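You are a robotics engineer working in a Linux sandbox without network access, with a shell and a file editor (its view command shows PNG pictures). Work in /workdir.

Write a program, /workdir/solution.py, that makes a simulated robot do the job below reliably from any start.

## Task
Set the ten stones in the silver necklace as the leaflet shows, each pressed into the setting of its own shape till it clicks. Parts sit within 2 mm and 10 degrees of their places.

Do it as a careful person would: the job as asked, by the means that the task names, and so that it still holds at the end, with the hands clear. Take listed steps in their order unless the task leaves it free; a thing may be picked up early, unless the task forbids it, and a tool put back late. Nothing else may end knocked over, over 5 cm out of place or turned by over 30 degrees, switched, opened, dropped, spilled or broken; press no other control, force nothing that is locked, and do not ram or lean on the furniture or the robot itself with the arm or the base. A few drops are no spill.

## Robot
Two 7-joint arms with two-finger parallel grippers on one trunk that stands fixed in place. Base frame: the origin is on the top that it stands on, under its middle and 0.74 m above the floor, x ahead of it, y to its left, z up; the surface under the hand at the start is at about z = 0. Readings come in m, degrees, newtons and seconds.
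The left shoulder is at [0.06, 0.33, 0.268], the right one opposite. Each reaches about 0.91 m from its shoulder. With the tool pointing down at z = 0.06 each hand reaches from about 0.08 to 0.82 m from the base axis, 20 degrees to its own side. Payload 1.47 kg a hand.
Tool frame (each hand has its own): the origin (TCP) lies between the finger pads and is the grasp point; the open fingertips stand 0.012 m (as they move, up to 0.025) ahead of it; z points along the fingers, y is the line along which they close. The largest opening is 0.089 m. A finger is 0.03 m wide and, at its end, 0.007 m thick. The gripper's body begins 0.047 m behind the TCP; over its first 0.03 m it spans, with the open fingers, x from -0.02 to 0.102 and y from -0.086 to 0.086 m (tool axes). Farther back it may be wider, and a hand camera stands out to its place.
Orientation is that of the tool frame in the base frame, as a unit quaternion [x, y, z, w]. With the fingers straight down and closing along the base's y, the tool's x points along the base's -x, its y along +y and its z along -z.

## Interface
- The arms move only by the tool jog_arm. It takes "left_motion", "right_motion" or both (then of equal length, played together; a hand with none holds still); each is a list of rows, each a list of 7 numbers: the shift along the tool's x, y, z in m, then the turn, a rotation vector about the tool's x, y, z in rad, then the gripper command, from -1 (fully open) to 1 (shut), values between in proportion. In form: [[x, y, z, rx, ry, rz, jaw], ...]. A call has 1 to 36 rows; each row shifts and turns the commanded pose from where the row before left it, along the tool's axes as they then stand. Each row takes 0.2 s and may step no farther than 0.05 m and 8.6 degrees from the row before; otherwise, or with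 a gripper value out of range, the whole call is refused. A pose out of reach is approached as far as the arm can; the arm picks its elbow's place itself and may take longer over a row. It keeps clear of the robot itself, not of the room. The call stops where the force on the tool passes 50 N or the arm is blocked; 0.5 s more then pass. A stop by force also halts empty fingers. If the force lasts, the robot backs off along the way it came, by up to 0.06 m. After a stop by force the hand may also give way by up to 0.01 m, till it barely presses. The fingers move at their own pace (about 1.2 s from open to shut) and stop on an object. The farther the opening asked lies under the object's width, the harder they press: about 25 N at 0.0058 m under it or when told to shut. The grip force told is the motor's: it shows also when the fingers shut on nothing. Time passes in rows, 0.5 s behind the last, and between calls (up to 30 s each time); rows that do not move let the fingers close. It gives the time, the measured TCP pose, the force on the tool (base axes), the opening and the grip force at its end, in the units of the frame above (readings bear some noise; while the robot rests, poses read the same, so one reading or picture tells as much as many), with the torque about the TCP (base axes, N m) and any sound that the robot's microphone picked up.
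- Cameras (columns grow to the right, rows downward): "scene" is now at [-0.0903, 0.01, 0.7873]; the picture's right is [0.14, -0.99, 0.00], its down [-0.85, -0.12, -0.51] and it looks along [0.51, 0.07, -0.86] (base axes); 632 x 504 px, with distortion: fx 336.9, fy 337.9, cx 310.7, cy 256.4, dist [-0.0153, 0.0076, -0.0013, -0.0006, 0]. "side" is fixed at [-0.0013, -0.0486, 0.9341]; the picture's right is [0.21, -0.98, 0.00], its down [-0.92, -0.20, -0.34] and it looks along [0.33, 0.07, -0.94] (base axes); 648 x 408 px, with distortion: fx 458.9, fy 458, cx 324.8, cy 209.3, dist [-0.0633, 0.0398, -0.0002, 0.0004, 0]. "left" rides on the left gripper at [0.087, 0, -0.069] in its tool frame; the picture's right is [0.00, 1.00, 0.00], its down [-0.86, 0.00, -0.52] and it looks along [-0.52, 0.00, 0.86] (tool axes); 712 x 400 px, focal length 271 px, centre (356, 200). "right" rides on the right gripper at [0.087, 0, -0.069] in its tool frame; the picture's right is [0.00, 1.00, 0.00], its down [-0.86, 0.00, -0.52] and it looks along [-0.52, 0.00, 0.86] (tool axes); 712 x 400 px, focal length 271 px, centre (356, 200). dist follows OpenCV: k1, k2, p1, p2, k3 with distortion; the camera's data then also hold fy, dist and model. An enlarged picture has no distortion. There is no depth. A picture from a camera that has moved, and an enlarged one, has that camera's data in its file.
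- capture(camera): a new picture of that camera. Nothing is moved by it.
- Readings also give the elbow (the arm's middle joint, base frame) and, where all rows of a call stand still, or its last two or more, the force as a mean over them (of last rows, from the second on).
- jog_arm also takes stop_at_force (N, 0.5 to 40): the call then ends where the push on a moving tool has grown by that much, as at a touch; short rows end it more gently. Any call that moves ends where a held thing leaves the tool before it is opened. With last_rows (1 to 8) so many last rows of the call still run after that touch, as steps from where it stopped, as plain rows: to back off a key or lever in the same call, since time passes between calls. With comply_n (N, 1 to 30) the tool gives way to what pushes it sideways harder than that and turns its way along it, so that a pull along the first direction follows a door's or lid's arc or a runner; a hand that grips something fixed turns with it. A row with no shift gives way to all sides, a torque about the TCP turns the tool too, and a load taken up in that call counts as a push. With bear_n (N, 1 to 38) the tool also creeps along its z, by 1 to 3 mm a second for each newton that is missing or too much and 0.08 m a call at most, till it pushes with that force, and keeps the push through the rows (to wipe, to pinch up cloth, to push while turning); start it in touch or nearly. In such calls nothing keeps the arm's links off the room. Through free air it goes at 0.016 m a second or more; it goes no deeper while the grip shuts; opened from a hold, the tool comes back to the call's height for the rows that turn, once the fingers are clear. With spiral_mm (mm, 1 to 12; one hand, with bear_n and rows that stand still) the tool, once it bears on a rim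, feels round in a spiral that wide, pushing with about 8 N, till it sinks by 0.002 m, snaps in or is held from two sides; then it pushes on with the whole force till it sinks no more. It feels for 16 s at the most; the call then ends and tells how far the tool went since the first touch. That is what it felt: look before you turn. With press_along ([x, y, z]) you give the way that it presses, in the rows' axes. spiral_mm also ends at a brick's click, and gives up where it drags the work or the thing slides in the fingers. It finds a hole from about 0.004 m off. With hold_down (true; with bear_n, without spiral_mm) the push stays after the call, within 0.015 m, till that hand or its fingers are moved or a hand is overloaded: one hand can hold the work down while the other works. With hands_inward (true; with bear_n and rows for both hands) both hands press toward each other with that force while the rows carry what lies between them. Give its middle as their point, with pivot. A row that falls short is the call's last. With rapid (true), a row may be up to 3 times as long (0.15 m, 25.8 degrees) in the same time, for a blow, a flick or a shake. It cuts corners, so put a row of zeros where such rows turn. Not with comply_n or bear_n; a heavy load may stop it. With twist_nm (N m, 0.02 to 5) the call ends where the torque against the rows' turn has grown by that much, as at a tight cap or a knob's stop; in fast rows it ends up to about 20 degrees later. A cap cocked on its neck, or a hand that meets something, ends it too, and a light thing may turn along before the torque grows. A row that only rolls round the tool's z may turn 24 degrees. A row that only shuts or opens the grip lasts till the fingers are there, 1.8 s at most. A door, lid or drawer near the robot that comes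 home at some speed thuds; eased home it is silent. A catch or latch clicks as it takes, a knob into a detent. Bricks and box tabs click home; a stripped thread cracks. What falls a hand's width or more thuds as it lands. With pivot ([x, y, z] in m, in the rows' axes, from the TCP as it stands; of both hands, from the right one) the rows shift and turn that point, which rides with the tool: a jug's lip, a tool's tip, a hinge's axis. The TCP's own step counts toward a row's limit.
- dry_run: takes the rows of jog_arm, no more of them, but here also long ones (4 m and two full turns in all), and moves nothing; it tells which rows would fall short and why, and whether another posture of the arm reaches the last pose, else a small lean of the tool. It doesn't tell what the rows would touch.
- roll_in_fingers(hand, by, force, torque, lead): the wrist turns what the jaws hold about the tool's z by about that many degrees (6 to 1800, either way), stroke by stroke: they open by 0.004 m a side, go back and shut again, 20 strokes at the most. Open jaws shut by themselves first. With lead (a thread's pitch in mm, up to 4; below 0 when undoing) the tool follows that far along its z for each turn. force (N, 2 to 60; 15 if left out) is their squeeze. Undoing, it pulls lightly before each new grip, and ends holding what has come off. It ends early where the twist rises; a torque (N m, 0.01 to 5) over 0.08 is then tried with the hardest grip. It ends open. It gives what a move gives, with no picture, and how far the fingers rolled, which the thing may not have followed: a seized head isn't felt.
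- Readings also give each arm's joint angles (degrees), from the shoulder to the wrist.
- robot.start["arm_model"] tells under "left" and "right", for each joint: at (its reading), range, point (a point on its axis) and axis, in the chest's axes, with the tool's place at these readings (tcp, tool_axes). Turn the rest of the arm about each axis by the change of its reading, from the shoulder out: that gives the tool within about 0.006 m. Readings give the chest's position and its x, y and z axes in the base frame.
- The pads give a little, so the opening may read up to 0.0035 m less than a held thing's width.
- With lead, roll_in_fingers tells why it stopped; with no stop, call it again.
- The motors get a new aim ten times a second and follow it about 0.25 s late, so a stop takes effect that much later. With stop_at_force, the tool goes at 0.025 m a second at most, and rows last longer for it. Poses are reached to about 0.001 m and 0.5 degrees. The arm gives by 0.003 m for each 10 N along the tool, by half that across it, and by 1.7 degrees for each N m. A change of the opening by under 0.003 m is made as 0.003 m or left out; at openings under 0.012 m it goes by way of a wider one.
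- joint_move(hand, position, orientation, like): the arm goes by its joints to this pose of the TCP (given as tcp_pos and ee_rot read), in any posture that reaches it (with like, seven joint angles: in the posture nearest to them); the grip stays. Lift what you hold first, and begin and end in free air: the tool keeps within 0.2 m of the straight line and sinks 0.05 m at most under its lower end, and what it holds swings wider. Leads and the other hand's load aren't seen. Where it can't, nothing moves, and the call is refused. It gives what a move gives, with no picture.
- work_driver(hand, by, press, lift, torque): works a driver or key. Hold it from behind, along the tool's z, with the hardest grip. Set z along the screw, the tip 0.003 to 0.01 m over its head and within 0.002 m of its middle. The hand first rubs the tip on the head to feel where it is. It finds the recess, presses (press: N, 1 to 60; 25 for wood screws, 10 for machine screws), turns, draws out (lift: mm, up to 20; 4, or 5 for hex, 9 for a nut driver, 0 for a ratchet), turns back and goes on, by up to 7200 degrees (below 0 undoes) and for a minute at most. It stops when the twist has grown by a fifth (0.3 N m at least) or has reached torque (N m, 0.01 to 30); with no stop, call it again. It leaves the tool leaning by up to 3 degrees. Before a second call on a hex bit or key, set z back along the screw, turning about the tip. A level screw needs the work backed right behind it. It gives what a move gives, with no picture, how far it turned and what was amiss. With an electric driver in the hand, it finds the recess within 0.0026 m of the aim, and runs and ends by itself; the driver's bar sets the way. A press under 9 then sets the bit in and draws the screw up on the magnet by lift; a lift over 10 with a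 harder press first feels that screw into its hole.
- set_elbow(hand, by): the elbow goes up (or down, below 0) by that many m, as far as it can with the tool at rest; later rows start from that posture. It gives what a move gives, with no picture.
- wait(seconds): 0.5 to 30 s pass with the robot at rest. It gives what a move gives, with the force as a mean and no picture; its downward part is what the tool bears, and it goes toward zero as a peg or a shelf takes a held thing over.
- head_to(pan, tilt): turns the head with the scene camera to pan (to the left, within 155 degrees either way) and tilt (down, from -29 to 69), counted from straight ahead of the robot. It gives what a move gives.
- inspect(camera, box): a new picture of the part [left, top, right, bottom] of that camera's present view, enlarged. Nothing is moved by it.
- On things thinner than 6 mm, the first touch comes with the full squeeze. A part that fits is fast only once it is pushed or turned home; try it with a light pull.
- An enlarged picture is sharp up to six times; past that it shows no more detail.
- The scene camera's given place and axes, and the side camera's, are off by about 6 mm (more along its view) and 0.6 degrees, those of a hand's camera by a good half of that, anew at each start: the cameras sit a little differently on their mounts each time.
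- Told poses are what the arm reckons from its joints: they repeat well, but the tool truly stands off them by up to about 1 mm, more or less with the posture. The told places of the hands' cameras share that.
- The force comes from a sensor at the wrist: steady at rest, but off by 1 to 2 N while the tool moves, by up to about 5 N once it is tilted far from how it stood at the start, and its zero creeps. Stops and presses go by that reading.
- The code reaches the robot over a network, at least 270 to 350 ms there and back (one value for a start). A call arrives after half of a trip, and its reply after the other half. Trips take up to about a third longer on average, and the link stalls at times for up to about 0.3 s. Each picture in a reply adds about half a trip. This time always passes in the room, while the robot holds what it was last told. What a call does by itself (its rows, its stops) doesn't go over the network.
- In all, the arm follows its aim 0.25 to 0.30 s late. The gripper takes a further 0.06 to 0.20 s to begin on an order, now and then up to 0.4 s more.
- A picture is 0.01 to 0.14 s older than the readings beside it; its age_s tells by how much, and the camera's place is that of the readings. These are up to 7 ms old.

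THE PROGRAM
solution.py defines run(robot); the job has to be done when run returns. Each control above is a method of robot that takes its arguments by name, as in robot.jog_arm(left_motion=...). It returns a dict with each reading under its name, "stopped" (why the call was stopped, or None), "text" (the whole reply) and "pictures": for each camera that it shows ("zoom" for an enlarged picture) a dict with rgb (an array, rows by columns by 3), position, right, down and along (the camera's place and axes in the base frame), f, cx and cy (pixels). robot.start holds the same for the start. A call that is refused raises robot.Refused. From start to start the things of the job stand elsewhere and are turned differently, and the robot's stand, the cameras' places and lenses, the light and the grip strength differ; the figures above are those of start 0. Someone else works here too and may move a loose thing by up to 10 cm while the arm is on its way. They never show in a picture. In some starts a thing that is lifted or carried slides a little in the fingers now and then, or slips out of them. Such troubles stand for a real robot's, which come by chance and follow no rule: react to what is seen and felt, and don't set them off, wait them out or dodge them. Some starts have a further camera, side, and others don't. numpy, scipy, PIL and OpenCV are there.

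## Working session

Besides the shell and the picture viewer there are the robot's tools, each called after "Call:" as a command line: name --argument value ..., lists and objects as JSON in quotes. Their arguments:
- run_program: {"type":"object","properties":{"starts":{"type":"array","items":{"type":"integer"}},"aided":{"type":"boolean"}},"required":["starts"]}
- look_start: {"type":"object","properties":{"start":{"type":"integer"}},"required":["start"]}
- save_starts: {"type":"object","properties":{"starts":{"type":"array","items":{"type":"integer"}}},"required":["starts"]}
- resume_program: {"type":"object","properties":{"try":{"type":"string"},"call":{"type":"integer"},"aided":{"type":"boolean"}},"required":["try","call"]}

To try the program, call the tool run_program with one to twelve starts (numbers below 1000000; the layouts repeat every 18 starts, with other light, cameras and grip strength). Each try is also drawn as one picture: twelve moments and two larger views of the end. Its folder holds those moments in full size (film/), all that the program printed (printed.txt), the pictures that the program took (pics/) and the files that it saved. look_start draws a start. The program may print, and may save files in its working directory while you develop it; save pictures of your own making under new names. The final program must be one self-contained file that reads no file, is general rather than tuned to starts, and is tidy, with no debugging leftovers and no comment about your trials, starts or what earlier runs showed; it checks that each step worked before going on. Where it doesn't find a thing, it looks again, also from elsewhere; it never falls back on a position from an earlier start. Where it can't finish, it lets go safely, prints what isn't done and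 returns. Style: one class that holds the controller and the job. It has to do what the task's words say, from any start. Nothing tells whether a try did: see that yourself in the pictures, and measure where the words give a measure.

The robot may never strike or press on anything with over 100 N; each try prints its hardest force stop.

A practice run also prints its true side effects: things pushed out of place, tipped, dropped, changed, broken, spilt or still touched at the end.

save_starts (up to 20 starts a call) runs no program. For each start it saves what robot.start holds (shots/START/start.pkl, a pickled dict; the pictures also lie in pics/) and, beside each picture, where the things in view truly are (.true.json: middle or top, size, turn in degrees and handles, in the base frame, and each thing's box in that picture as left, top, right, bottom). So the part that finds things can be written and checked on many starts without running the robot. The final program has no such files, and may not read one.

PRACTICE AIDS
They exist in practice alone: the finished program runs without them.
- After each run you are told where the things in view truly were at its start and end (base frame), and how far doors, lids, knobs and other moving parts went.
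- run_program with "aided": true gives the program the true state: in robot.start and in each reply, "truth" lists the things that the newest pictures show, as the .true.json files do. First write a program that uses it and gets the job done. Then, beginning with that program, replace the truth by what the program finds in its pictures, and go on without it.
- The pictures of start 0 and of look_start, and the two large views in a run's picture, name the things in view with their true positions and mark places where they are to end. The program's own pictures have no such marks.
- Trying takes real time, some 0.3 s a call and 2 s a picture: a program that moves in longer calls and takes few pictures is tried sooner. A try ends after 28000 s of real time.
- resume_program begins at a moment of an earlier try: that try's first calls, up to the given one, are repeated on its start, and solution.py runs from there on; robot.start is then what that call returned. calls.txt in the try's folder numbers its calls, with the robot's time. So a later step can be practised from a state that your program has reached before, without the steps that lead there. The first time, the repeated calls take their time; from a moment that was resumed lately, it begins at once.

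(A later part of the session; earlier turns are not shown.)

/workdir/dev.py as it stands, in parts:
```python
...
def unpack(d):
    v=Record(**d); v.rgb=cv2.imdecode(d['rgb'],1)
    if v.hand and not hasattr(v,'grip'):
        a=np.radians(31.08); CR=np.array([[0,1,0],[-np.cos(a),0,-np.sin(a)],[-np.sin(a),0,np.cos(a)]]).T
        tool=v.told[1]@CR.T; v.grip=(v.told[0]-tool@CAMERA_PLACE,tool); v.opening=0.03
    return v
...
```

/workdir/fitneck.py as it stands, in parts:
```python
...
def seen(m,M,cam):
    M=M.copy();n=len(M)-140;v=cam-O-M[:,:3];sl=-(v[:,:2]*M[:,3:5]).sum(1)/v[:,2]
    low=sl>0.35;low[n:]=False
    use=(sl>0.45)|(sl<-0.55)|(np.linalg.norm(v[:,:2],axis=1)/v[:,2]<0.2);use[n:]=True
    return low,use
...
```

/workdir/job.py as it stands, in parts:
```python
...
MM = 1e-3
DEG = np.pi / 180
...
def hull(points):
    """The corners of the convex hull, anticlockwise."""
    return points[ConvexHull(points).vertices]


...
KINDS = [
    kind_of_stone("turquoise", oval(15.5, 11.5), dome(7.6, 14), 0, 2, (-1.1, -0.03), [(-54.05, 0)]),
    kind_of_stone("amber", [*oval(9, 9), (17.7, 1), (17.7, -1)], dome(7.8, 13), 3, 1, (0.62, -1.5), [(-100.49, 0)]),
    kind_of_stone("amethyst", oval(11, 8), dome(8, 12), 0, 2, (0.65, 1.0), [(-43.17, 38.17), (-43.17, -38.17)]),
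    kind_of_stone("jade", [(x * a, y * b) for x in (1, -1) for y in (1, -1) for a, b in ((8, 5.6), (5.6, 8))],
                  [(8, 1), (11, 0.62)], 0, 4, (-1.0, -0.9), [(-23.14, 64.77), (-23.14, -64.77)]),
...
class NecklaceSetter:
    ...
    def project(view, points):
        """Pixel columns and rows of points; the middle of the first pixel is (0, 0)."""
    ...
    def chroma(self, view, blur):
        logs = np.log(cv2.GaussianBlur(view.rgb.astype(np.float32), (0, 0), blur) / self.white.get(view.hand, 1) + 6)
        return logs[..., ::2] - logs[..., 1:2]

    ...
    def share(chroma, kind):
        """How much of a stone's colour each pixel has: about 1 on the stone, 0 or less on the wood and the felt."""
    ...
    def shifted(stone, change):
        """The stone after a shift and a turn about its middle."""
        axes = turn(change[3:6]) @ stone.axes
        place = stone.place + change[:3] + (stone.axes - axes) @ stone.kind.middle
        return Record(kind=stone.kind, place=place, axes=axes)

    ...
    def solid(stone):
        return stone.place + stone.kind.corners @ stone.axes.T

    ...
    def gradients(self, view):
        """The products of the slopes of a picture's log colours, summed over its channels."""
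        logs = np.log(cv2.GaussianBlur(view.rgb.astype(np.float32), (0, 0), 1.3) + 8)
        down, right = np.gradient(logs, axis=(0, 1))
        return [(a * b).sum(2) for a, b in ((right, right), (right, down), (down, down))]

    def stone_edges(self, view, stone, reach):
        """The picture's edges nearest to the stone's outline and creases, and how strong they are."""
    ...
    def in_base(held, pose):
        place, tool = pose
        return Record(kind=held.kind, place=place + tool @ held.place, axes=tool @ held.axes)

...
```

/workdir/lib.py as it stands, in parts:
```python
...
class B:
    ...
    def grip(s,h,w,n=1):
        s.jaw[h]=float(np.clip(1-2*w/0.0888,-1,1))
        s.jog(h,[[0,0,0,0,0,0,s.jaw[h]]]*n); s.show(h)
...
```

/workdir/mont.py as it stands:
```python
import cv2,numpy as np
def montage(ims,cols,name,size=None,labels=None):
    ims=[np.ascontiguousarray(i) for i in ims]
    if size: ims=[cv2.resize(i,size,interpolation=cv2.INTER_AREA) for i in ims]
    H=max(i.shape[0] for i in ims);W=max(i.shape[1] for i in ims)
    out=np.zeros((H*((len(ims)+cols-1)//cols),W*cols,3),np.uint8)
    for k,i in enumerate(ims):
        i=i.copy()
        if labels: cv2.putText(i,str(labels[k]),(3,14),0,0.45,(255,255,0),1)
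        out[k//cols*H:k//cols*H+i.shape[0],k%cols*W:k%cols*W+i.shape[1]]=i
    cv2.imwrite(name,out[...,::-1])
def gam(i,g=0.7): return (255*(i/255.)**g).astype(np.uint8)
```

```bash
cd /workdir; head -120 runs/016_start0/out.txt | cut -c1-260
```

```text
18 33s   necklace [360.3  18.3] rise 4.2 yaw -0.06 126
18 33s   necklace [359.4  21.8] rise 3.6 yaw -0.28 143
18 33s   necklace [358.6  19.3] rise 4.3 yaw -0.33 139
18 33s   necklace [360.   18.4] rise 4.1 yaw -0.24 155
21 39s scan right [ 359.5 -205.1    0. ] 5
32 58s   necklace [359.5  18.9] rise 2.0 yaw 0.45 128
32 58s   necklace [359.3  19.5] rise 1.7 yaw 0.15 135
32 58s   necklace [359.7  20.4] rise 1.9 yaw 0.18 138
32 58s   necklace [358.9  21.2] rise 1.9 yaw 0.08 143
35 62s scan left [359.2 245.2   0. ] 10
35 62s ready namespace(middle=array([0.359 , 0.0202]), yaw=np.float64(-0.0009771550400566494), half=array([0.1225, 0.125 ]), top=0.02, rise=np.float64(1.1478037529672979e-05)) {'right': namespace(middle=array([ 0.3297, -0.204 ]), yaw=np.float64(-0.002942780555
35 62s == work turquoise [-54.   0.   0.]
47 82s pose right turquoise [246.2 187.3   8. ] tilt 1 yaw 150 sup 0.89 patch 3.4 lead 13.4 TRUE d[-0. -0.  0.] tilt 0 yaw -30.0
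47 82s pick right cost 3.0 pitch 0 w 23.0 play 0.0 x 0.0 depth 3.8 
51 89s   refit [-0.1  0.   0. ] spin -0.4 sup 0.92 patch 1.1 TRUE d[-0. -0.  0.] tilt 0 yaw -30.0
54 95s   width 22.8 held [ 0.5  0.  28.4]
55 95s   refit [ 0.3  0.6 -0. ] spin 0.5 sup 0.62 patch 54.1 TRUE d[-1. -1. -0.] tilt 1 yaw -30.0
59 103s   necklace [359.6  19.8] rise -0.2 yaw -0.15 185
60 103s   refit [-1.7 -0.7  0. ] spin -1.1 sup 0.63 patch 16.6 TRUE d[-0.  1. -0.] tilt 1 yaw 181.0
60 103s SETBACK the turquoise has slid in the fingers
63 109s   let go [390.2  19.8  20.2] tilt 0 yaw -0.9 off [ 73.6 -38.3  -4.4] w 22.8
65 112s == work turquoise [-54.   0.   0.]
73 121s pose right turquoise [389.   20.   20.3] tilt 1 yaw 1 sup 0.96 patch 5.3 lead 17.1 TRUE d[-0.  0. -0.] tilt 0 yaw 181.0
73 121s pick right cost 2.4 pitch 0 w 23.0 play -0.0 x 0.0 depth 3.8 
77 128s   refit [ 0.2  0.  -0. ] spin 0.1 sup 0.96 patch 8.6 TRUE d[-0.  0. -0.] tilt 0 yaw 181.0
80 134s   width 22.8 held [-0.1 -0.  28.5]
81 134s   refit [ 0.2  1.1 -0. ] spin 5.5 sup 0.60 patch 85.1 TRUE d[-0.  2. -0.] tilt 0 yaw 181.0
85 139s   necklace [359.7  20. ] rise -0.2 yaw -0.16 211
86 139s   refit [0.4 0.4 0. ] spin 1.8 sup 0.57 patch 7.8 TRUE d[-0.  1. -1.] tilt 0 yaw 174.0
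89 144s     jog_arm {'stop_at_force': 6} z 53.0 [0.0, -0.2, 0.5] stopped in row 2 (right hand): the force on the tool changed by as much as was asked; the commanded pose now lies on the row's line, as far along as t
89 145s   let go [305.8  20.8  24.5] tilt 0 yaw -0.0 off [ 0.1  0.6 -0.1] w 22.8
92 149s   refit [1.8 0.4 0. ] spin -2.9 sup 0.86 patch 13.2 TRUE d[-2. -0. -2.] tilt 2 yaw 173.0
95 153s     jog_arm {'stop_at_force': 3} z 61.6 [0.0, -0.3, 0.8] stopped in row 3 (right hand): the force on the tool changed by as much as was asked; the commanded pose now lies on the row's line, as far along as t
98 161s SETBACK the turquoise did not click
99 162s == work turquoise [-54.   0.   0.]
107 172s pose right turquoise [305.7  20.6  23.3] tilt 2 yaw -3 sup 0.92 patch 4.0 lead 12.8 TRUE d[ 0. -0. -0.] tilt 2 yaw 174.0
111 179s     jog_arm {'stop_at_force': 3} z 61.5 [0.2, -0.1, 0.5] stopped in row 3 (right hand): the force on the tool changed by as much as was asked; the commanded pose now lies on the row's line, as far along as t
114 187s SETBACK the turquoise did not click
115 188s == work turquoise [-54.   0.   0.]
123 199s pose right turquoise [306.   20.5  23. ] tilt 1 yaw -1 sup 0.92 patch 3.7 lead 12.7 TRUE d[ 0. -0.  0.] tilt 0 yaw 177.0
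123 199s pick right cost 2.1 pitch 0 w 23.0 play -0.0 x 0.0 depth 3.8 RELEASE 0
126 208s   refit [-0.   0.2 -0. ] spin 0.2 sup 0.87 patch 17.9 TRUE d[ 0. -0.  0.] tilt 0 yaw 177.0
129 214s   width 22.8 held [-0.6 -0.  28.7]
133 220s   let go [389.7  19.9  20.1] tilt 0 yaw 0.0 off [73.3 37.9 -4.5] w 22.8
135 224s == work turquoise [-54.   0.   0.]
143 233s pose right turquoise [389.5  20.2  20.3] tilt 1 yaw 178 sup 0.96 patch 5.3 lead 17.4 TRUE d[ 0. -0. -0.] tilt 0 yaw 178.0
143 233s pick right cost 2.4 pitch 0 w 23.0 play 0.0 x 0.0 depth 3.8 
147 239s   refit [ 0.1  0.3 -0. ] spin -0.0 sup 0.96 patch 7.7 TRUE d[ 0.  0. -0.] tilt 0 yaw 178.0
150 245s   width 22.8 held [ 0.   0.  28.6]
151 245s   refit [ 0.5  1.1 -0. ] spin 4.1 sup 0.60 patch 87.4 TRUE d[-0.  2. -0.] tilt 0 yaw 178.0
155 250s   necklace [359.8  20.4] rise -0.2 yaw -0.18 196
156 250s   refit [ 0.6 -0.2  0. ] spin -0.7 sup 0.53 patch 17.2 TRUE d[-0.  1. -0.] tilt 0 yaw 176.0
159 255s     jog_arm {'stop_at_force': 6} z 53.1 [0.0, 0.2, -0.2] stopped in row 2 (right hand): the force on the tool changed by as much as was asked; the commanded pose now lies on the row's line, as far along as t
159 256s   let go [305.9  20.9  24.5] tilt 0 yaw 179.8 off [ 0.2  0.4 -0.1] w 22.8
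162 259s   refit [ 0.4 -0.4 -0. ] spin -2.5 sup 0.70 patch 37.1 TRUE d[-1. -0. -0.] tilt 9 yaw 174.0
165 263s     jog_arm {'stop_at_force': 3} z 62.5 [-0.3, 0.4, 0.4] stopped in row 3 (right hand): the force on the tool changed by as much as was asked; the commanded pose now lies on the row's line, as far along as t
166 265s     jog_arm {'bear_n': 27} z 59.7 [-7.0, -11.4, 29.4] heard: snap
167 269s == work amber [-100.5    0.     0. ]
174 277s pose right amber [ 385.1 -130.     0. ] tilt 1 yaw -178 sup 0.88 patch 2.4 lead 14.9 TRUE d[ 0.  0. -1.] tilt 0 yaw 183.0
174 277s pick right cost 6.1 pitch 10 w 26.7 play 0.8 x -7.3 depth 4.6 RELEASE 10
177 286s   refit [-0.3 -0.  -0.1] spin 1.2 sup 0.80 patch 3.8 TRUE d[ 0.  0. -0.] tilt 0 yaw 183.0
180 293s   width 26.7 held [-8.2  4.3 27.4]
184 299s     jog_arm {'stop_at_force': 3} z 48.7 [-0.3, 0.3, 0.1] stopped in row 2 (right hand): the force on the tool changed by as much as was asked; the commanded pose now lies on the row's line, as far along as t
185 303s   let go [393.4  20.4  20.2] tilt 1 yaw -178.5 off [ 76.7 -38.3  -4.4] w 26.7
187 306s == work amber [-100.5    0.     0. ]
195 316s pose right amber [392.5  20.6  20.1] tilt 1 yaw -179 sup 0.95 patch 2.4 lead 15.0 TRUE d[-0.  1. -1.] tilt 0 yaw 181.0
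195 316s pick right cost 2.3 pitch 0 w 18.0 play 0.0 x -0.0 depth 3.3 
199 323s   refit [-0.1  0.1 -0. ] spin 1.2 sup 0.93 patch 3.4 TRUE d[-0.  0. -0.] tilt 0 yaw 181.0
202 328s   width 18.1 held [ 3.9  0.  28.3]
203 328s   refit [0.6 0.2 0. ] spin -0.7 sup 0.84 patch 42.4 TRUE d[-0. -0. -0.] tilt 0 yaw 180.0
207 336s   necklace [360.2  20.2] rise -0.4 yaw -0.22 129
208 336s   refit [ 1.8 -0.4  0. ] spin -1.0 sup 0.79 patch 57.2 TRUE d[ 0. -0.  0.] tilt 0 yaw -2.0
208 336s SETBACK the amber has slid in the fingers
211 343s   let go [386.8  23.4  20.1] tilt 0 yaw -37.9 off [ 69.6 -35.2  -4.2] w 18.1
213 346s == work amber [-100.5    0.     0. ]
221 356s pose right amber [386.2  22.4  20.3] tilt 2 yaw -39 sup 0.95 patch 1.6 lead 14.3 TRUE d[-0.  0. -1.] tilt 0 yaw -38.0
221 356s pick right cost 2.0 pitch 0 w 18.0 play 0.0 x -0.0 depth 3.3 
225 362s   refit [-0.2  0.3 -0. ] spin -0.3 sup 0.84 patch 2.6 TRUE d[-0.  1. -0.] tilt 0 yaw -38.0
228 368s   width 18.1 held [-4.7 -0.  28.8]
229 368s   refit [1.4 1.6 0. ] spin 1.5 sup 0.61 patch 41.6 TRUE d[-0.  2. -0.] tilt 0 yaw -38.0
233 373s   necklace [359.7  20.1] rise -0.1 yaw -0.24 155
234 373s   refit [-0.7 -1.2  0. ] spin 2.1 sup 0.64 patch 67.3 TRUE d[-0.  0. -0.] tilt 1 yaw -1.0
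234 373s SETBACK the amber has slid in the fingers
236 377s     jog_arm {'stop_at_force': 3} z 48.6 [-0.3, 0.2, 0.4] stopped in row 2 (right hand): the force on the tool changed by as much as was asked; the commanded pose now lies on the row's line, as far along as t
237 382s   let go [384.7  20.6  19.8] tilt 0 yaw -4.5 off [ 68.1 -37.9  -4.9] w 18.1
239 385s == work amber [-100.5    0.     0. ]
247 395s pose right amber [384.1  21.4  20. ] tilt 0 yaw -7 sup 0.86 patch 2.5 lead 12.2 TRUE d[-0.  0. -1.] tilt 0 yaw -7.0
247 395s pick right cost 2.0 pitch 0 w 18.0 play 0.0 x -0.0 depth 3.3 
251 402s   refit [ 0.  -0.1 -0. ] spin 0.3 sup 0.87 patch 1.6 TRUE d[-0.  0. -0.] tilt 0 yaw -7.0
254 408s   width 18.1 held [-3.8  0.  28.5]
255 408s   refit [ 3.  -1.3 -0. ] spin -3.8 sup 0.46 patch 45.5 TRUE d[-3. -1. -0.] tilt 0 yaw -8.0
259 413s   necklace [359.7  20. ] rise -0.1 yaw -0.25 120
260 413s SETBACK the amber is not where it was
262 419s   let go [384.5  20.9  20.1] tilt 0 yaw -11.0 off [ 67.8 -37.5  -4.6] w 18.1
264 423s == work amber [-100.5    0.     0. ]
272 432s pose right amber [381.4  19.5  20. ] tilt 0 yaw -8 sup 0.86 patch 3.0 lead 12.2 TRUE d[ 0.  0. -0.] tilt 0 yaw -8.0
272 432s pick right cost 2.0 pitch 0 w 18.0 play 0.0 x 0.0 depth 3.3 
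276 439s   refit [-0.   0.1 -0. ] spin 0.3 sup 0.87 patch 1.5 TRUE d[ 0.  0. -0.] tilt 0 yaw -8.0
279 445s   width 18.1 held [-3.8  0.  28.7]
280 445s   refit [ 2.8 -1.5  0. ] spin -4.3 sup 0.50 patch 47.0 TRUE d[-2. -1. -0.] tilt 0 yaw -8.0
284 450s   necklace [359.8  20.2] rise -0.1 yaw -0.25 125
285 450s SETBACK the amber is not where it was
287 457s   let go [386.   21.3  19.9] tilt 0 yaw -11.7 off [ 69.2 -37.3  -4.8] w 18.1
289 460s == work amber [-100.5    0.     0. ]
297 470s pose right amber [383.5  19.6  19.9] tilt 0 yaw -8 sup 0.86 patch 3.2 lead 12.3 TRUE d[ 0. -0. -0.] tilt 0 yaw -8.0
297 470s pick right cost 2.0 pitch 0 w 18.0 play 0.0 x 0.0 depth 3.3 
301 478s   refit [-0.  -0.2 -0. ] spin 0.4 sup 0.87 patch 1.7 TRUE d[ 0. -0. -0.] tilt 0 yaw -8.0
304 484s   width 18.1 held [-3.8  0.  29.1]
305 484s   refit [ 2.4 -0.7 -0. ] spin -2.4 sup 0.51 patch 40.0 TRUE d[-2. -0. -0.] tilt 0 yaw -8.0
309 489s   necklace [359.7  20.1] rise -0.2 yaw -0.28 110
310 489s SETBACK the amber is not where it was
313 493s     jog_arm {'stop_at_force': 3} z 48.9 [-0.5, 0.6, -0.2] stopped in row 2 (right hand): the force on the tool changed by as much as was asked; the commanded pose now lies on the row's line, as far along as t
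314 497s   let go [385.5  20.8  19.8] tilt 0 yaw -9.5 off [ 68.8 -37.6  -4.8] w 18.1
316 500s == work amber [-100.5    0.     0. ]
324 511s pose right amber [383.1  20.1  20. ] tilt 0 yaw -8 sup 0.87 patch 3.2 lead 12.2 TRUE d[-0.  0. -0.] tilt 0 yaw -8.0
324 511s pick right cost 2.0 pitch 0 w 18.0 play 0.0 x 0.0 depth 3.3 
328 519s   refit [ 0.1  0.2 -0. ] spin 0.3 sup 0.85 patch 1.5 TRUE d[-1.  1. -0.] tilt 0 yaw -8.0
331 526s   width 18.1 held [-4.6  0.  29.1]
332 526s   refit [ 2.2 -0.9  0. ] spin -2.3 sup 0.55 patch 40.0 TRUE d[-3. -1. -0.] tilt 0 yaw -8.0
336 532s   necklace [359.7  20.1] rise -0.3 yaw -0.30 114
```

```bash
cd /workdir && cat >> dev.py <<'E'

def views(run):
    with open(glob.glob(f'/workdir/runs/{run}*/views.pkl')[0],'rb') as f:
        while True:
            try: d=pickle.load(f)
            except EOFError: return
            d=Record(**d)
            if d.held: d.held=Record(**{**d.held,'kind':[k for k in KINDS if k.name==d.held['kind']][0]})
            yield d
E
cat > t_hand.py <<'E'
from dev import *
from mont import *
import sys
j=NecklaceSetter(Dummy); ims=[];L=[]; seen={}
for d in views(sys.argv[1]):
    if 'in_hand' in d.tag:
        k=(d.held.kind.name,'insert' in d.tag); seen[k]=seen.get(k,0)+1
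        if seen[k]>2: continue
        v=unpack(d.view); j.white=d.white; st=j.in_base(d.held,v.grip)
        im=gam(v.rgb,0.55).copy()
        m=(j.share(j.chroma(v,1.2),st.kind)>0.2).astype(np.uint8); cv2.drawContours(im,cv2.findContours(m,cv2.RETR_LIST,cv2.CHAIN_APPROX_NONE)[0],-1,(255,255,0),1)
        u=j.project(v,j.solid(st)); cv2.polylines(im,[(hull(u)*16).astype(np.int32)],True,(255,255,255),1,cv2.LINE_AA,4)
        ims.append(cv2.getRectSubPix(im,(380,380),tuple(map(float,u.mean(0))))); L.append(d.n)
montage(ims,6,'v/a.png',size=(270,270),labels=L)
E
python3 t_hand.py 016
```

```text
(no output)
```

View /workdir/v/a.png

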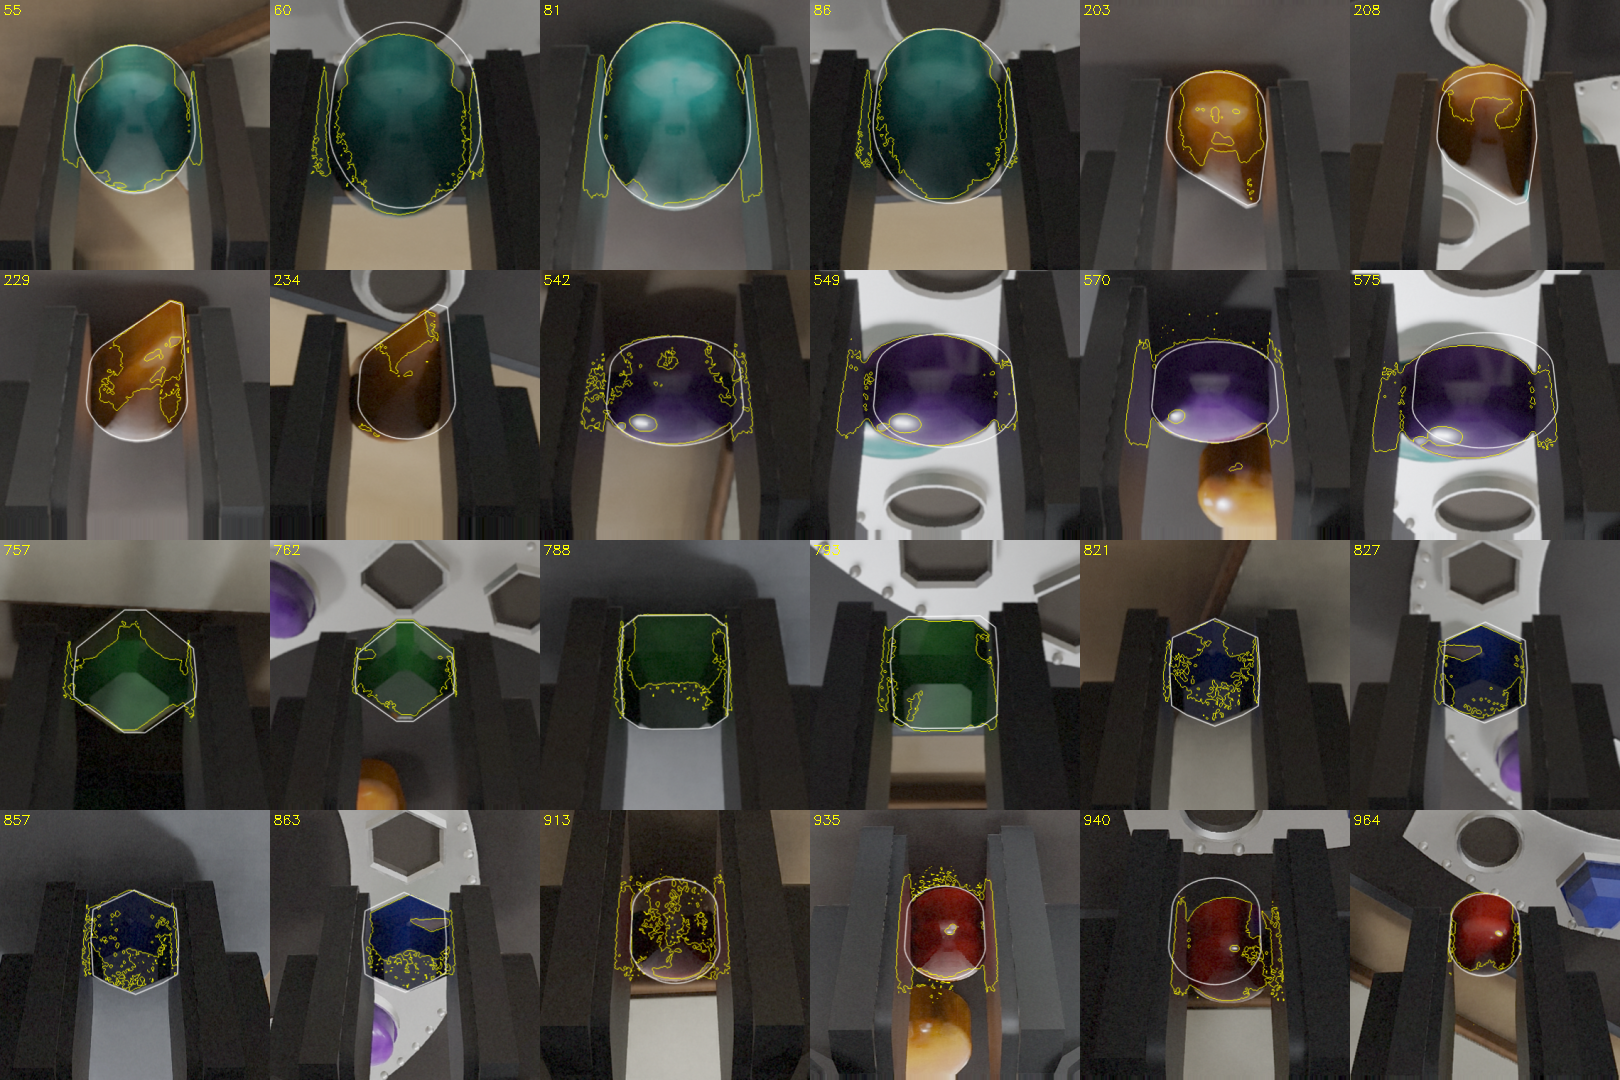

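```bash
cd /workdir && cat > lg.sh <<'E'
#!/bin/sh
# usage: lg.sh run [pattern]
cat /workdir/runs/$1*/out.txt | sed -e 's/stopped in row.*/stop/' -e 's/jog_arm //' -e "s/'stop_at_force': /saf/" | grep -E "${2:-.}" | cut -c1-${3:-170}
E
chmod +x lg.sh; ./lg.sh 016 | awk '$1>680' | grep -v -E "pose|necklace" | head -130; grep -m1 ready runs/016_start0/out.txt | cut -c200-
```

```text
682 1071s   let go [374.6  44.8  32.6] tilt 0 yaw 2.2 off [ 37.6 -40.3   7.9] w 16.0
684 1074s == work amethyst [-43.2 -38.2   0. ]
692 1084s pick right cost 4.3 pitch 0 w 22.0 play 0.7 x 10.0 depth 2.8 
696 1091s   refit [ 0.1 -0.2 -0. ] spin -0.6 sup 0.98 patch 14.3 TRUE d[-0.  0. -0.] tilt 0 yaw 5.0
699 1096s   width 22.0 held [10.8 -0.  28.6]
700 1096s   refit [ 0.3  0.9 -0. ] spin 1.8 sup 0.88 patch 53.4 TRUE d[-0.  0. -0.] tilt 0 yaw 5.0
705 1104s   refit [-0.1 -1.8 -0. ] spin -3.5 sup 0.80 patch 19.4 TRUE d[0. 0. 0.] tilt 0 yaw 178.0
705 1104s SETBACK the amethyst has slid in the fingers
707 1110s   let go [374.6  -4.4  20.1] tilt 0 yaw 162.6 off [38.  40.2 -4.5] w 22.0
709 1113s == work amethyst [-43.2 -38.2   0. ]
717 1124s pick right cost 3.9 pitch 0 w 22.0 play 0.7 x 10.0 depth 2.8 
721 1131s   refit [-0.   0.3 -0. ] spin -0.1 sup 0.95 patch 4.3 TRUE d[-0.  0. -0.] tilt 0 yaw 164.0
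724 1137s   width 22.0 held [ 9.8  0.  28.4]
725 1137s   refit [-0.  -1.3 -0. ] spin 0.3 sup 0.83 patch 74.8 TRUE d[-0.  0. -0.] tilt 0 yaw 164.0
730 1142s   refit [-0.1  1.1 -0. ] spin -1.2 sup 0.84 patch 17.8 TRUE d[-0.  0.  0.] tilt 0 yaw 180.0
733 1147s     {saf6} z 51.1 [0.4, 1.4, -0.2] stop
733 1148s   let go [317.7 -17.9  22.7] tilt 0 yaw -0.4 off [ 0.7  0.1 -1.8] w 22.0
736 1151s   refit [ 0.4 -0.8  0. ] spin 1.3 sup 0.91 patch 3.9 TRUE d[0. 0. 0.] tilt 0 yaw 181.0
739 1155s     {saf3} z 59.8 [0.4, 1.5, 0.0] stop
740 1157s     {'bear_n': 27} z 58.5 [-6.2, -6.8, 26.5] heard: snap
741 1161s == work jade [-23.1  64.8   0. ]
749 1170s pick right cost 6.5 pitch 0 w 19.2 play 0.1 x 6.0 depth 2.3 
753 1177s   refit [-0.6 -0.1 -0. ] spin -0.1 sup 0.89 patch 3.6 TRUE d[-0.  0.  0.] tilt 0 yaw 48.0
756 1184s   width 19.2 held [ 5.4 -0.  28.9]
757 1184s   refit [ 0.3 -0.9 -0. ] spin 0.1 sup 0.75 patch 22.5 TRUE d[-0. -0.  0.] tilt 1 yaw 48.0
762 1190s   refit [0.8 0.1 0. ] spin 0.8 sup 0.79 patch 8.5 TRUE d[-0.  0.  1.] tilt 1 yaw 90.0
765 1194s     {saf6} z 51.4 [0.6, 1.2, -0.3] stop
765 1196s   let go [336.8  85.   22.5] tilt 0 yaw -89.9 off [-0.2  0.2 -2.4] w 19.2
768 1199s   refit [-0.1  0.2 -0. ] spin -0.6 sup 0.83 patch 9.6 TRUE d[-0. -0.  1.] tilt 0 yaw 90.0
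771 1202s     {saf3} z 59.3 [0.5, 1.7, 0.0] stop
772 1204s     {'bear_n': 27} z 57.7 [-5.6, -8.0, 25.4] heard: snap
773 1208s == work jade [-23.1 -64.8   0. ]
781 1219s pick right cost 2.8 pitch 0 w 16.0 play 0.0 x 0.0 depth 2.3 
784 1224s   refit [-0.1 -0.1 -0. ] spin 0.5 sup 0.87 patch 1.0 TRUE d[0. 0. 0.] tilt 0 yaw 0.0
787 1230s   width 16.0 held [-0.3 -0.  28.2]
788 1230s   refit [ 1.9  0.5 -0. ] spin 0.3 sup 0.33 patch 24.0 TRUE d[-2.  1.  0.] tilt 0 yaw 0.0
793 1236s   refit [-0.7 -0.9 -0. ] spin 0.7 sup 0.81 patch 19.8 TRUE d[0. 0. 0.] tilt 1 yaw 89.0
796 1241s     {saf6} z 51.4 [0.3, 1.5, -0.3] stop
796 1242s   let go [337.6 -44.3  23.2] tilt 0 yaw -0.5 off [ 0.9  0.2 -1.2] w 16.0
799 1246s   refit [ 0.7 -0.9  0. ] spin -0.8 sup 0.90 patch 6.4 TRUE d[ 0. -0.  0.] tilt 0 yaw 88.0
802 1250s     {saf3} z 58.9 [0.3, 1.8, 0.0] stop
803 1252s     {'bear_n': 27} z 57.7 [-9.7, -8.2, 29.4] heard: snap
804 1255s == work lapis [ 4.2 81.4  0. ]
813 1267s pick right cost 2.6 pitch 0 w 15.6 play 0.0 x -0.0 depth 2.8 
817 1274s   refit [-0.1 -0.2  0. ] spin 0.2 sup 0.86 patch 2.8 TRUE d[-0. -0.  0.] tilt 0 yaw 168.0
820 1280s   width 15.5 held [-0.   0.  28.3]
821 1280s   refit [ 0.6 -0.4  0. ] spin -0.6 sup 0.60 patch 13.1 TRUE d[-1. -1.  0.] tilt 1 yaw 168.0
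827 1287s   refit [-0.1 -0.8  0. ] spin -0.1 sup 0.72 patch 11.1 TRUE d[-0.  0. -0.] tilt 1 yaw 180.0
830 1292s     {saf6} z 51.0 [0.3, 1.6, -0.1] stop
830 1293s   let go [364.2 102.3  22.7] tilt 0 yaw -0.0 off [ 0.3  0.8 -2.2] w 15.5
833 1296s   refit [-0.6  0.6 -0. ] spin 0.3 sup 0.87 patch 6.5 TRUE d[-0.  0.  0.] tilt 0 yaw 181.0
836 1300s     {saf3} z 59.3 [0.4, 1.3, -0.1] stop
837 1302s     {'bear_n': 27} z 58.0 [-7.2, -9.9, 28.5] heard: snap
838 1305s == work lapis [  4.2 -81.4   0. ]
849 1322s pick left cost 2.4 pitch 0 w 15.6 play 0.0 x -0.0 depth 2.8 
853 1329s   refit [ 0.1  0.1 -0. ] spin 0.6 sup 0.92 patch 1.1 TRUE d[ 1. -0. -0.] tilt 0 yaw 172.0
856 1336s   width 15.5 held [ 0.1 -0.  28.8]
857 1336s   refit [ 0.5 -0.8  0. ] spin 0.2 sup 0.67 patch 9.7 TRUE d[ 1. -0.  0.] tilt 0 yaw 172.0
863 1343s   refit [0.1 1.4 0. ] spin 1.4 sup 0.74 patch 20.1 TRUE d[ 0.  1. -0.] tilt 0 yaw 119.0
863 1343s SETBACK the lapis has slid in the fingers
865 1350s   let go [374.2  45.3  33.2] tilt 0 yaw 17.0 off [ 38.1 -40.    8.5] w 15.5
867 1352s == work lapis [  4.2 -81.4   0. ]
874 1361s pick left cost 2.2 pitch 0 w 15.6 play -0.0 x 8.0 depth 2.8 
877 1366s   refit [ 0.3  0.2 -0. ] spin -0.2 sup 0.93 patch 1.7 TRUE d[ 1. -0. -0.] tilt 0 yaw 135.0
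880 1372s   width 15.5 held [ 8.1  0.  29.3]
881 1372s   refit [ 0.4  0.5 -0. ] spin -0.4 sup 0.92 patch 27.0 TRUE d[ 0.  1. -0.] tilt 0 yaw 135.0
886 1378s   refit [0.8 0.3 0. ] spin 0.3 sup 0.86 patch 4.1 TRUE d[2. 0. 0.] tilt 0 yaw 61.0
889 1383s     {saf6} z 52.6 [-0.2, -0.4, 0.4] stop
889 1384s   let go [362.9 -61.3  23.3] tilt 0 yaw -120.2 off [-0.4 -0.2 -1.3] w 15.5
892 1388s   refit [ 0.4  0.2 -0. ] spin 0.3 sup 0.87 patch 7.3 TRUE d[ 2.  0. -0.] tilt 0 yaw 60.0
895 1391s     {saf3} z 58.8 [0.7, -0.8, 0.9] stop
896 1393s     {'bear_n': 27} z 57.5 [-7.3, 8.7, 26.6] heard: snap
897 1397s == work carnelian [35.3 87.2  0. ]
905 1406s pick left cost 3.9 pitch 0 w 14.0 play 0.0 x -12.0 depth 2.8 
909 1416s   refit [-0.1 -0.2 -0. ] spin 0.1 sup 0.87 patch 18.2 TRUE d[ 1. -1. -0.] tilt 0 yaw 17.0
912 1422s   width 14.0 held [-12.   -0.   28.3]
913 1422s SETBACK the carnelian is not where it was
916 1428s     {saf3} z 48.3 [0.2, -0.7, 0.7] stop
917 1433s   let go [374.8  -4.6  20.1] tilt 0 yaw -105.0 off [38.7 39.9 -4.5] w 14.0
919 1436s == work carnelian [35.3 87.2  0. ]
927 1445s pick left cost 2.3 pitch 0 w 14.0 play 0.0 x -8.0 depth 2.8 
931 1453s   refit [ 0.6  0.1 -0. ] spin -0.1 sup 0.95 patch 12.7 TRUE d[ 1.  1. -0.] tilt 0 yaw -70.0
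934 1459s   width 14.0 held [-8.6  0.  28.8]
935 1459s   refit [ 4.2 -1.2  0. ] spin -0.4 sup 0.39 patch 118.4 TRUE d[ 1.  5. -0.] tilt 0 yaw -70.0
940 1464s   refit [-3.3  0.2 -0. ] spin -0.2 sup 0.50 patch 35.8 TRUE d[-0.  1. -0.] tilt 0 yaw -54.0
940 1464s SETBACK the carnelian has slid in the fingers
942 1471s     {saf3} z 48.8 [0.2, -0.8, 0.4] stop
943 1474s   let go [373.8  45.9  20. ] tilt 0 yaw 59.0 off [ 37.6 -39.9  -4.4] w 14.0
945 1478s == work carnelian [35.3 87.2  0. ]
952 1486s pick left cost 1.7 pitch 0 w 14.0 play 0.0 x 8.0 depth 2.8 
955 1492s   refit [ 0.2  0.1 -0. ] spin -0.1 sup 0.97 patch 4.7 TRUE d[ 0.  0. -0.] tilt 0 yaw 140.0
958 1498s   width 14.0 held [ 7.9  0.  28.6]
959 1498s   refit [ 0.   0.6 -0. ] spin 0.1 sup 0.83 patch 7.5 TRUE d[ 0.  0. -0.] tilt 0 yaw 140.0
964 1503s   refit [ 0.6 -0.1  0. ] spin 0.1 sup 0.86 patch 4.7 TRUE d[ 1. -0.  0.] tilt 0 yaw 140.0
967 1508s     {saf6} z 51.3 [-0.1, -1.0, 0.9] stop
967 1510s   let go [394.9 106.8  22.7] tilt 0 yaw -75.3 off [ 0.1 -0.7 -2.3] w 14.0
970 1512s   refit [-0.2 -0.1 -0. ] spin -0.1 sup 0.98 patch 11.6 TRUE d[0. 1. 0.] tilt 0 yaw 139.0
973 1516s     {saf3} z 58.6 [0.2, -0.4, 0.7] stop
974 1518s     {'bear_n': 27} z 57.4 [-8.0, 5.0, 26.5] heard: snap
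975 1522s == work carnelian [ 35.3 -87.2   0. ]
983 1532s pick left cost 22.5 pitch 0 w 14.0 play 0.0 x -12.0 depth 5.6 RELEASE 60
987 1542s   refit [-0.2 -0.4  0. ] spin -1.2 sup 0.78 patch 14.8 TRUE d[ 1. -0.  0.] tilt 90 yaw 11.0
990 1549s   width 13.6 held [-17.5  -0.1  19.9]
998 1564s   let go [375.5  -2.   31.4] tilt 30 yaw -123.3 off [39.5 42.4  6.3] w 13.6
1000 1568s == work carnelian [ 35.3 -87.2   0. ]
1013 1588s pick right cost 4.3 pitch 0 w 14.0 play 0.0 x 12.0 depth 2.8 
1017 1595s   refit [ 0.4  0.  -0. ] spin 0.0 sup 0.98 patch 4.3 TRUE d[ 0.  0. -0.] tilt 0 yaw 218.0
1020 1601s   width 14.0 held [12.1  0.  28.4]
1021 1601s   refit [ 0.2 -0.8 -0. ] spin 0.0 sup 0.85 patch 20.6 TRUE d[-0.  0. -0.] tilt 0 yaw 218.0
1026 1607s   refit [-0.2 -0.1  0. ] spin 0.1 sup 0.85 patch 4.9 TRUE d[0. 1. 0.] tilt 0 yaw 232.0
1029 1613s   let go [395.5 -67.1  22.4] tilt 0 yaw 105.1 off [-0.2  0.1 -2.5] w 14.0
1032 1616s   refit [ 0.4 -0.5 -0. ] spin -0.0 sup 0.97 patch 5.7 TRUE d[-0. -0.  1.] tilt 0 yaw 232.0
1035 1620s     {saf3} z 59.3 [0.1, 0.9, -0.4] stop
1036 1622s     {'bear_n': 27} z 57.9 [-8.9, -5.2, 26.9] heard: snap
dle=array([ 0.3297, -0.204 ]), yaw=np.float64(-0.0029427805552148132), half=array([0.0875, 0.0625]), top=0.008, rise=np.float64(-9.43861481136895e-09)), 'left': namespace(middle=array([0.3291, 0.2453]), yaw=np.float64(-0.0001841731987016902), half=array([0.0875, 0.0625]), top=0.008, rise=np.float64(5.083569555425037e-07))} namespace(wall=np.float64(0.6281558239207244), leaflet_normal=array([ 0.9994, -0.0349]), leaflet_foot=np.float64(0.525995114648419)) {'right': array([ 1.1 , -2.3 ,  2.6 ,  0.31, -0.11, -0.14]), 'left': array([ 0.8 , -0.8 ,  1.9 , -0.06, -0.06,  0.18])} [('carn', array([426., 266.,   7.])), ('jade', array([320., 169.,   7.])), ('lapi',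 array([322., 304.,  15.])), ('amet', array([232., 319.,   7.])), ('turq', array([245., 188.,  15.])), ('lapi', array([ 300., -233.,   15.])), ('carn', array([ 429., -163.,    7.])), ('amet', array([ 340., -224.,   15.])), ('jade', array([ 385., -232.,   15.])), ('ambe', array([ 385., -130.,    7.]))]
```

```bash
cd /workdir && cat > t_slide.py <<'E'
from dev import *
from mont import *
import sys
j=NecklaceSetter(Dummy); held=None; R=[]
for d in views(sys.argv[1]):
    if 'in_hand' in d.tag:
        if 'insert' not in d.tag: held=d.held
        v=unpack(d.view); v.gradients=j.gradients(v); st=j.in_base(held,v.grip); tool=v.grip[1]
        dz=np.arange(-5,5.1,0.25)
        def sup(dz,p=0):
            e=j.stone_edges(v,j.shifted(st,np.r_[tool[:,2]*dz*MM,tool[:,1]*p*DEG]),0.25*MM)
            w=e.lengths*(e.normals[:,1]**2/(e.normals**2).sum(1))
            return np.average(e.strength,weights=w)
        t0=time.time(); s=np.array([sup(x) for x in dz]); b=s.argmax()
        far=np.abs(dz-dz[b])>1.2
        P=np.arange(-16,17,4); S=np.array([[sup(x,p) for x in dz[12:-12]] for p in P]); ip,iz=np.unravel_index(S.argmax(),S.shape)
        print(d.n,st.kind.name[:5],'ins' if 'insert' in d.tag else '   ','best %.2f sup %.2f rival %.2f | pitch %d dz %.2f %.2f'%(dz[b],s[b],s[far].max(),P[ip],dz[12+iz],S.max()))
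E
export OMP_NUM_THREADS=1; python3 t_slide.py 016 | awk 'NR<14||NR>30'
```

```text
55 turqu     best 0.00 sup 0.88 rival 0.51 | pitch 0 dz 0.00 0.88
60 turqu ins best -2.00 sup 0.62 rival 0.44 | pitch 4 dz -1.75 0.78
81 turqu     best -0.50 sup 0.92 rival 0.62 | pitch 0 dz -0.50 0.92
86 turqu ins best 0.25 sup 0.81 rival 0.44 | pitch 0 dz 0.25 0.81
151 turqu     best -0.25 sup 0.90 rival 0.59 | pitch 0 dz -0.25 0.90
156 turqu ins best 0.50 sup 0.84 rival 0.43 | pitch 0 dz 0.50 0.84
203 amber     best 0.25 sup 0.88 rival 0.62 | pitch 0 dz 0.25 0.88
208 amber ins best 2.75 sup 0.73 rival 0.47 | pitch -4 dz 2.00 0.65
229 amber     best -0.25 sup 0.84 rival 0.55 | pitch 0 dz -0.25 0.84
234 amber ins best 0.50 sup 0.72 rival 0.58 | pitch 4 dz 0.50 0.73
255 amber     best -0.25 sup 0.86 rival 0.74 | pitch 0 dz -0.25 0.86
260 amber ins best 0.50 sup 0.84 rival 0.66 | pitch 0 dz 0.50 0.84
280 amber     best 0.50 sup 0.83 rival 0.67 | pitch 0 dz 0.50 0.83
513 amber     best 0.25 sup 0.76 rival 0.59 | pitch 4 dz 0.50 0.79
518 amber ins best -0.25 sup 0.81 rival 0.64 | pitch 0 dz -0.25 0.81
542 ameth     best 0.25 sup 0.57 rival 0.43 | pitch 0 dz 0.25 0.57
549 ameth ins best 0.50 sup 0.71 rival 0.42 | pitch 0 dz 0.50 0.71
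570 ameth     best 0.25 sup 0.66 rival 0.37 | pitch -4 dz 0.25 0.67
575 ameth ins best -0.75 sup 0.69 rival 0.39 | pitch 0 dz -0.75 0.69
595 ameth     best -0.25 sup 0.62 rival 0.39 | pitch -4 dz -0.50 0.65
600 ameth ins best -0.25 sup 0.76 rival 0.41 | pitch 0 dz -0.25 0.76
621 ameth     best -0.50 sup 0.64 rival 0.43 | pitch -4 dz -0.50 0.65
626 ameth ins best -0.50 sup 0.69 rival 0.40 | pitch 0 dz -0.50 0.69
644 ameth     best -0.25 sup 0.70 rival 0.48 | pitch 0 dz -0.25 0.70
649 ameth ins best 0.25 sup 0.64 rival 0.43 | pitch 0 dz 0.25 0.64
675 ameth     best 0.75 sup 0.73 rival 0.44 | pitch 0 dz 0.75 0.73
680 ameth ins best 0.00 sup 0.75 rival 0.49 | pitch 0 dz 0.00 0.75
700 ameth     best -0.25 sup 0.81 rival 0.60 | pitch 0 dz -0.25 0.81
705 ameth ins best 0.50 sup 0.74 rival 0.46 | pitch 0 dz 0.50 0.74
725 ameth     best -0.50 sup 0.72 rival 0.53 | pitch 4 dz 0.00 0.72
730 ameth ins best 0.00 sup 0.86 rival 0.51 | pitch 0 dz 0.00 0.86
757 jade     best 0.00 sup 0.60 rival 0.50 | pitch 0 dz 0.00 0.60
762 jade ins best 1.50 sup 0.62 rival 0.48 | pitch 0 dz 1.50 0.62
788 jade     best 0.00 sup 0.78 rival 0.29 | pitch 0 dz 0.00 0.78
793 jade ins best 1.25 sup 0.76 rival 0.42 | pitch -4 dz 0.50 0.76
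821 lapis     best 0.25 sup 0.69 rival 0.27 | pitch 0 dz 0.25 0.69
827 lapis ins best 0.75 sup 0.55 rival 0.38 | pitch 16 dz 0.75 0.56
857 lapis     best 0.50 sup 0.55 rival 0.40 | pitch 4 dz 0.50 0.58
863 lapis ins best 0.50 sup 0.84 rival 0.36 | pitch 0 dz 0.50 0.84
881 lapis     best 0.50 sup 0.82 rival 0.41 | pitch 0 dz 0.50 0.82
886 lapis ins best 1.50 sup 0.71 rival 0.46 | pitch 0 dz 1.50 0.71
913 carne     best 0.50 sup 0.79 rival 0.52 | pitch 0 dz 0.50 0.79
935 carne     best -0.50 sup 0.81 rival 0.53 | pitch 0 dz -0.50 0.81
940 carne ins best -0.25 sup 0.68 rival 0.53 | pitch 0 dz -0.25 0.68
959 carne     best -0.50 sup 0.79 rival 0.62 | pitch 4 dz -0.25 0.80
964 carne ins best 0.25 sup 0.85 rival 0.56 | pitch -4 dz 0.25 0.85
1021 carne     best -0.25 sup 0.80 rival 0.57 | pitch 4 dz -0.50 0.83
1026 carne ins best 0.00 sup 0.86 rival 0.55 | pitch 0 dz 0.00 0.86
```

```bash
cd /workdir && cat > t_slide2.py <<'E'
from dev import *
import sys
j=NecklaceSetter(Dummy)
for d in views(sys.argv[1]):
    if 'in_hand' in d.tag:
        v=unpack(d.view); p,tool=v.grip
        t=min([t for t in d.truth if d.held.kind.name in t['name']],key=lambda t:np.linalg.norm(t['centre']-p))
        c=(t['centre']-p)@tool/MM
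        if 'insert' not in d.tag: c0=c
        elif np.abs(c-c0).max()>0.9 or t['tilt']>1: print(d.n,d.held.kind.name,(c-c0).round(1),t['tilt'])
E
python3 t_slide2.py 016
```

```text
60 turquoise [-2.   0.2  0.5] 1
208 amber [ 1.9 -0.6 -0.6] 0
260 amber [ 1.2  0.1 -0.1] 0
364 amber [ 1.3 -0.2  0.1] 0
415 amber [0.5 1.  0.2] 0
467 amber [ 1.   0.8 -0.3] 0
493 amber [ 1.   0.4 -0.3] 0
549 amethyst [0.6 1.1 0.2] 0
705 amethyst [ 0.5 -1.7 -0.3] 0
762 jade [ 1.5  0.3 -0.3] 1
793 jade [1.1 0.2 0. ] 1
827 lapis [ 0.8 -1.6  0.2] 1
```

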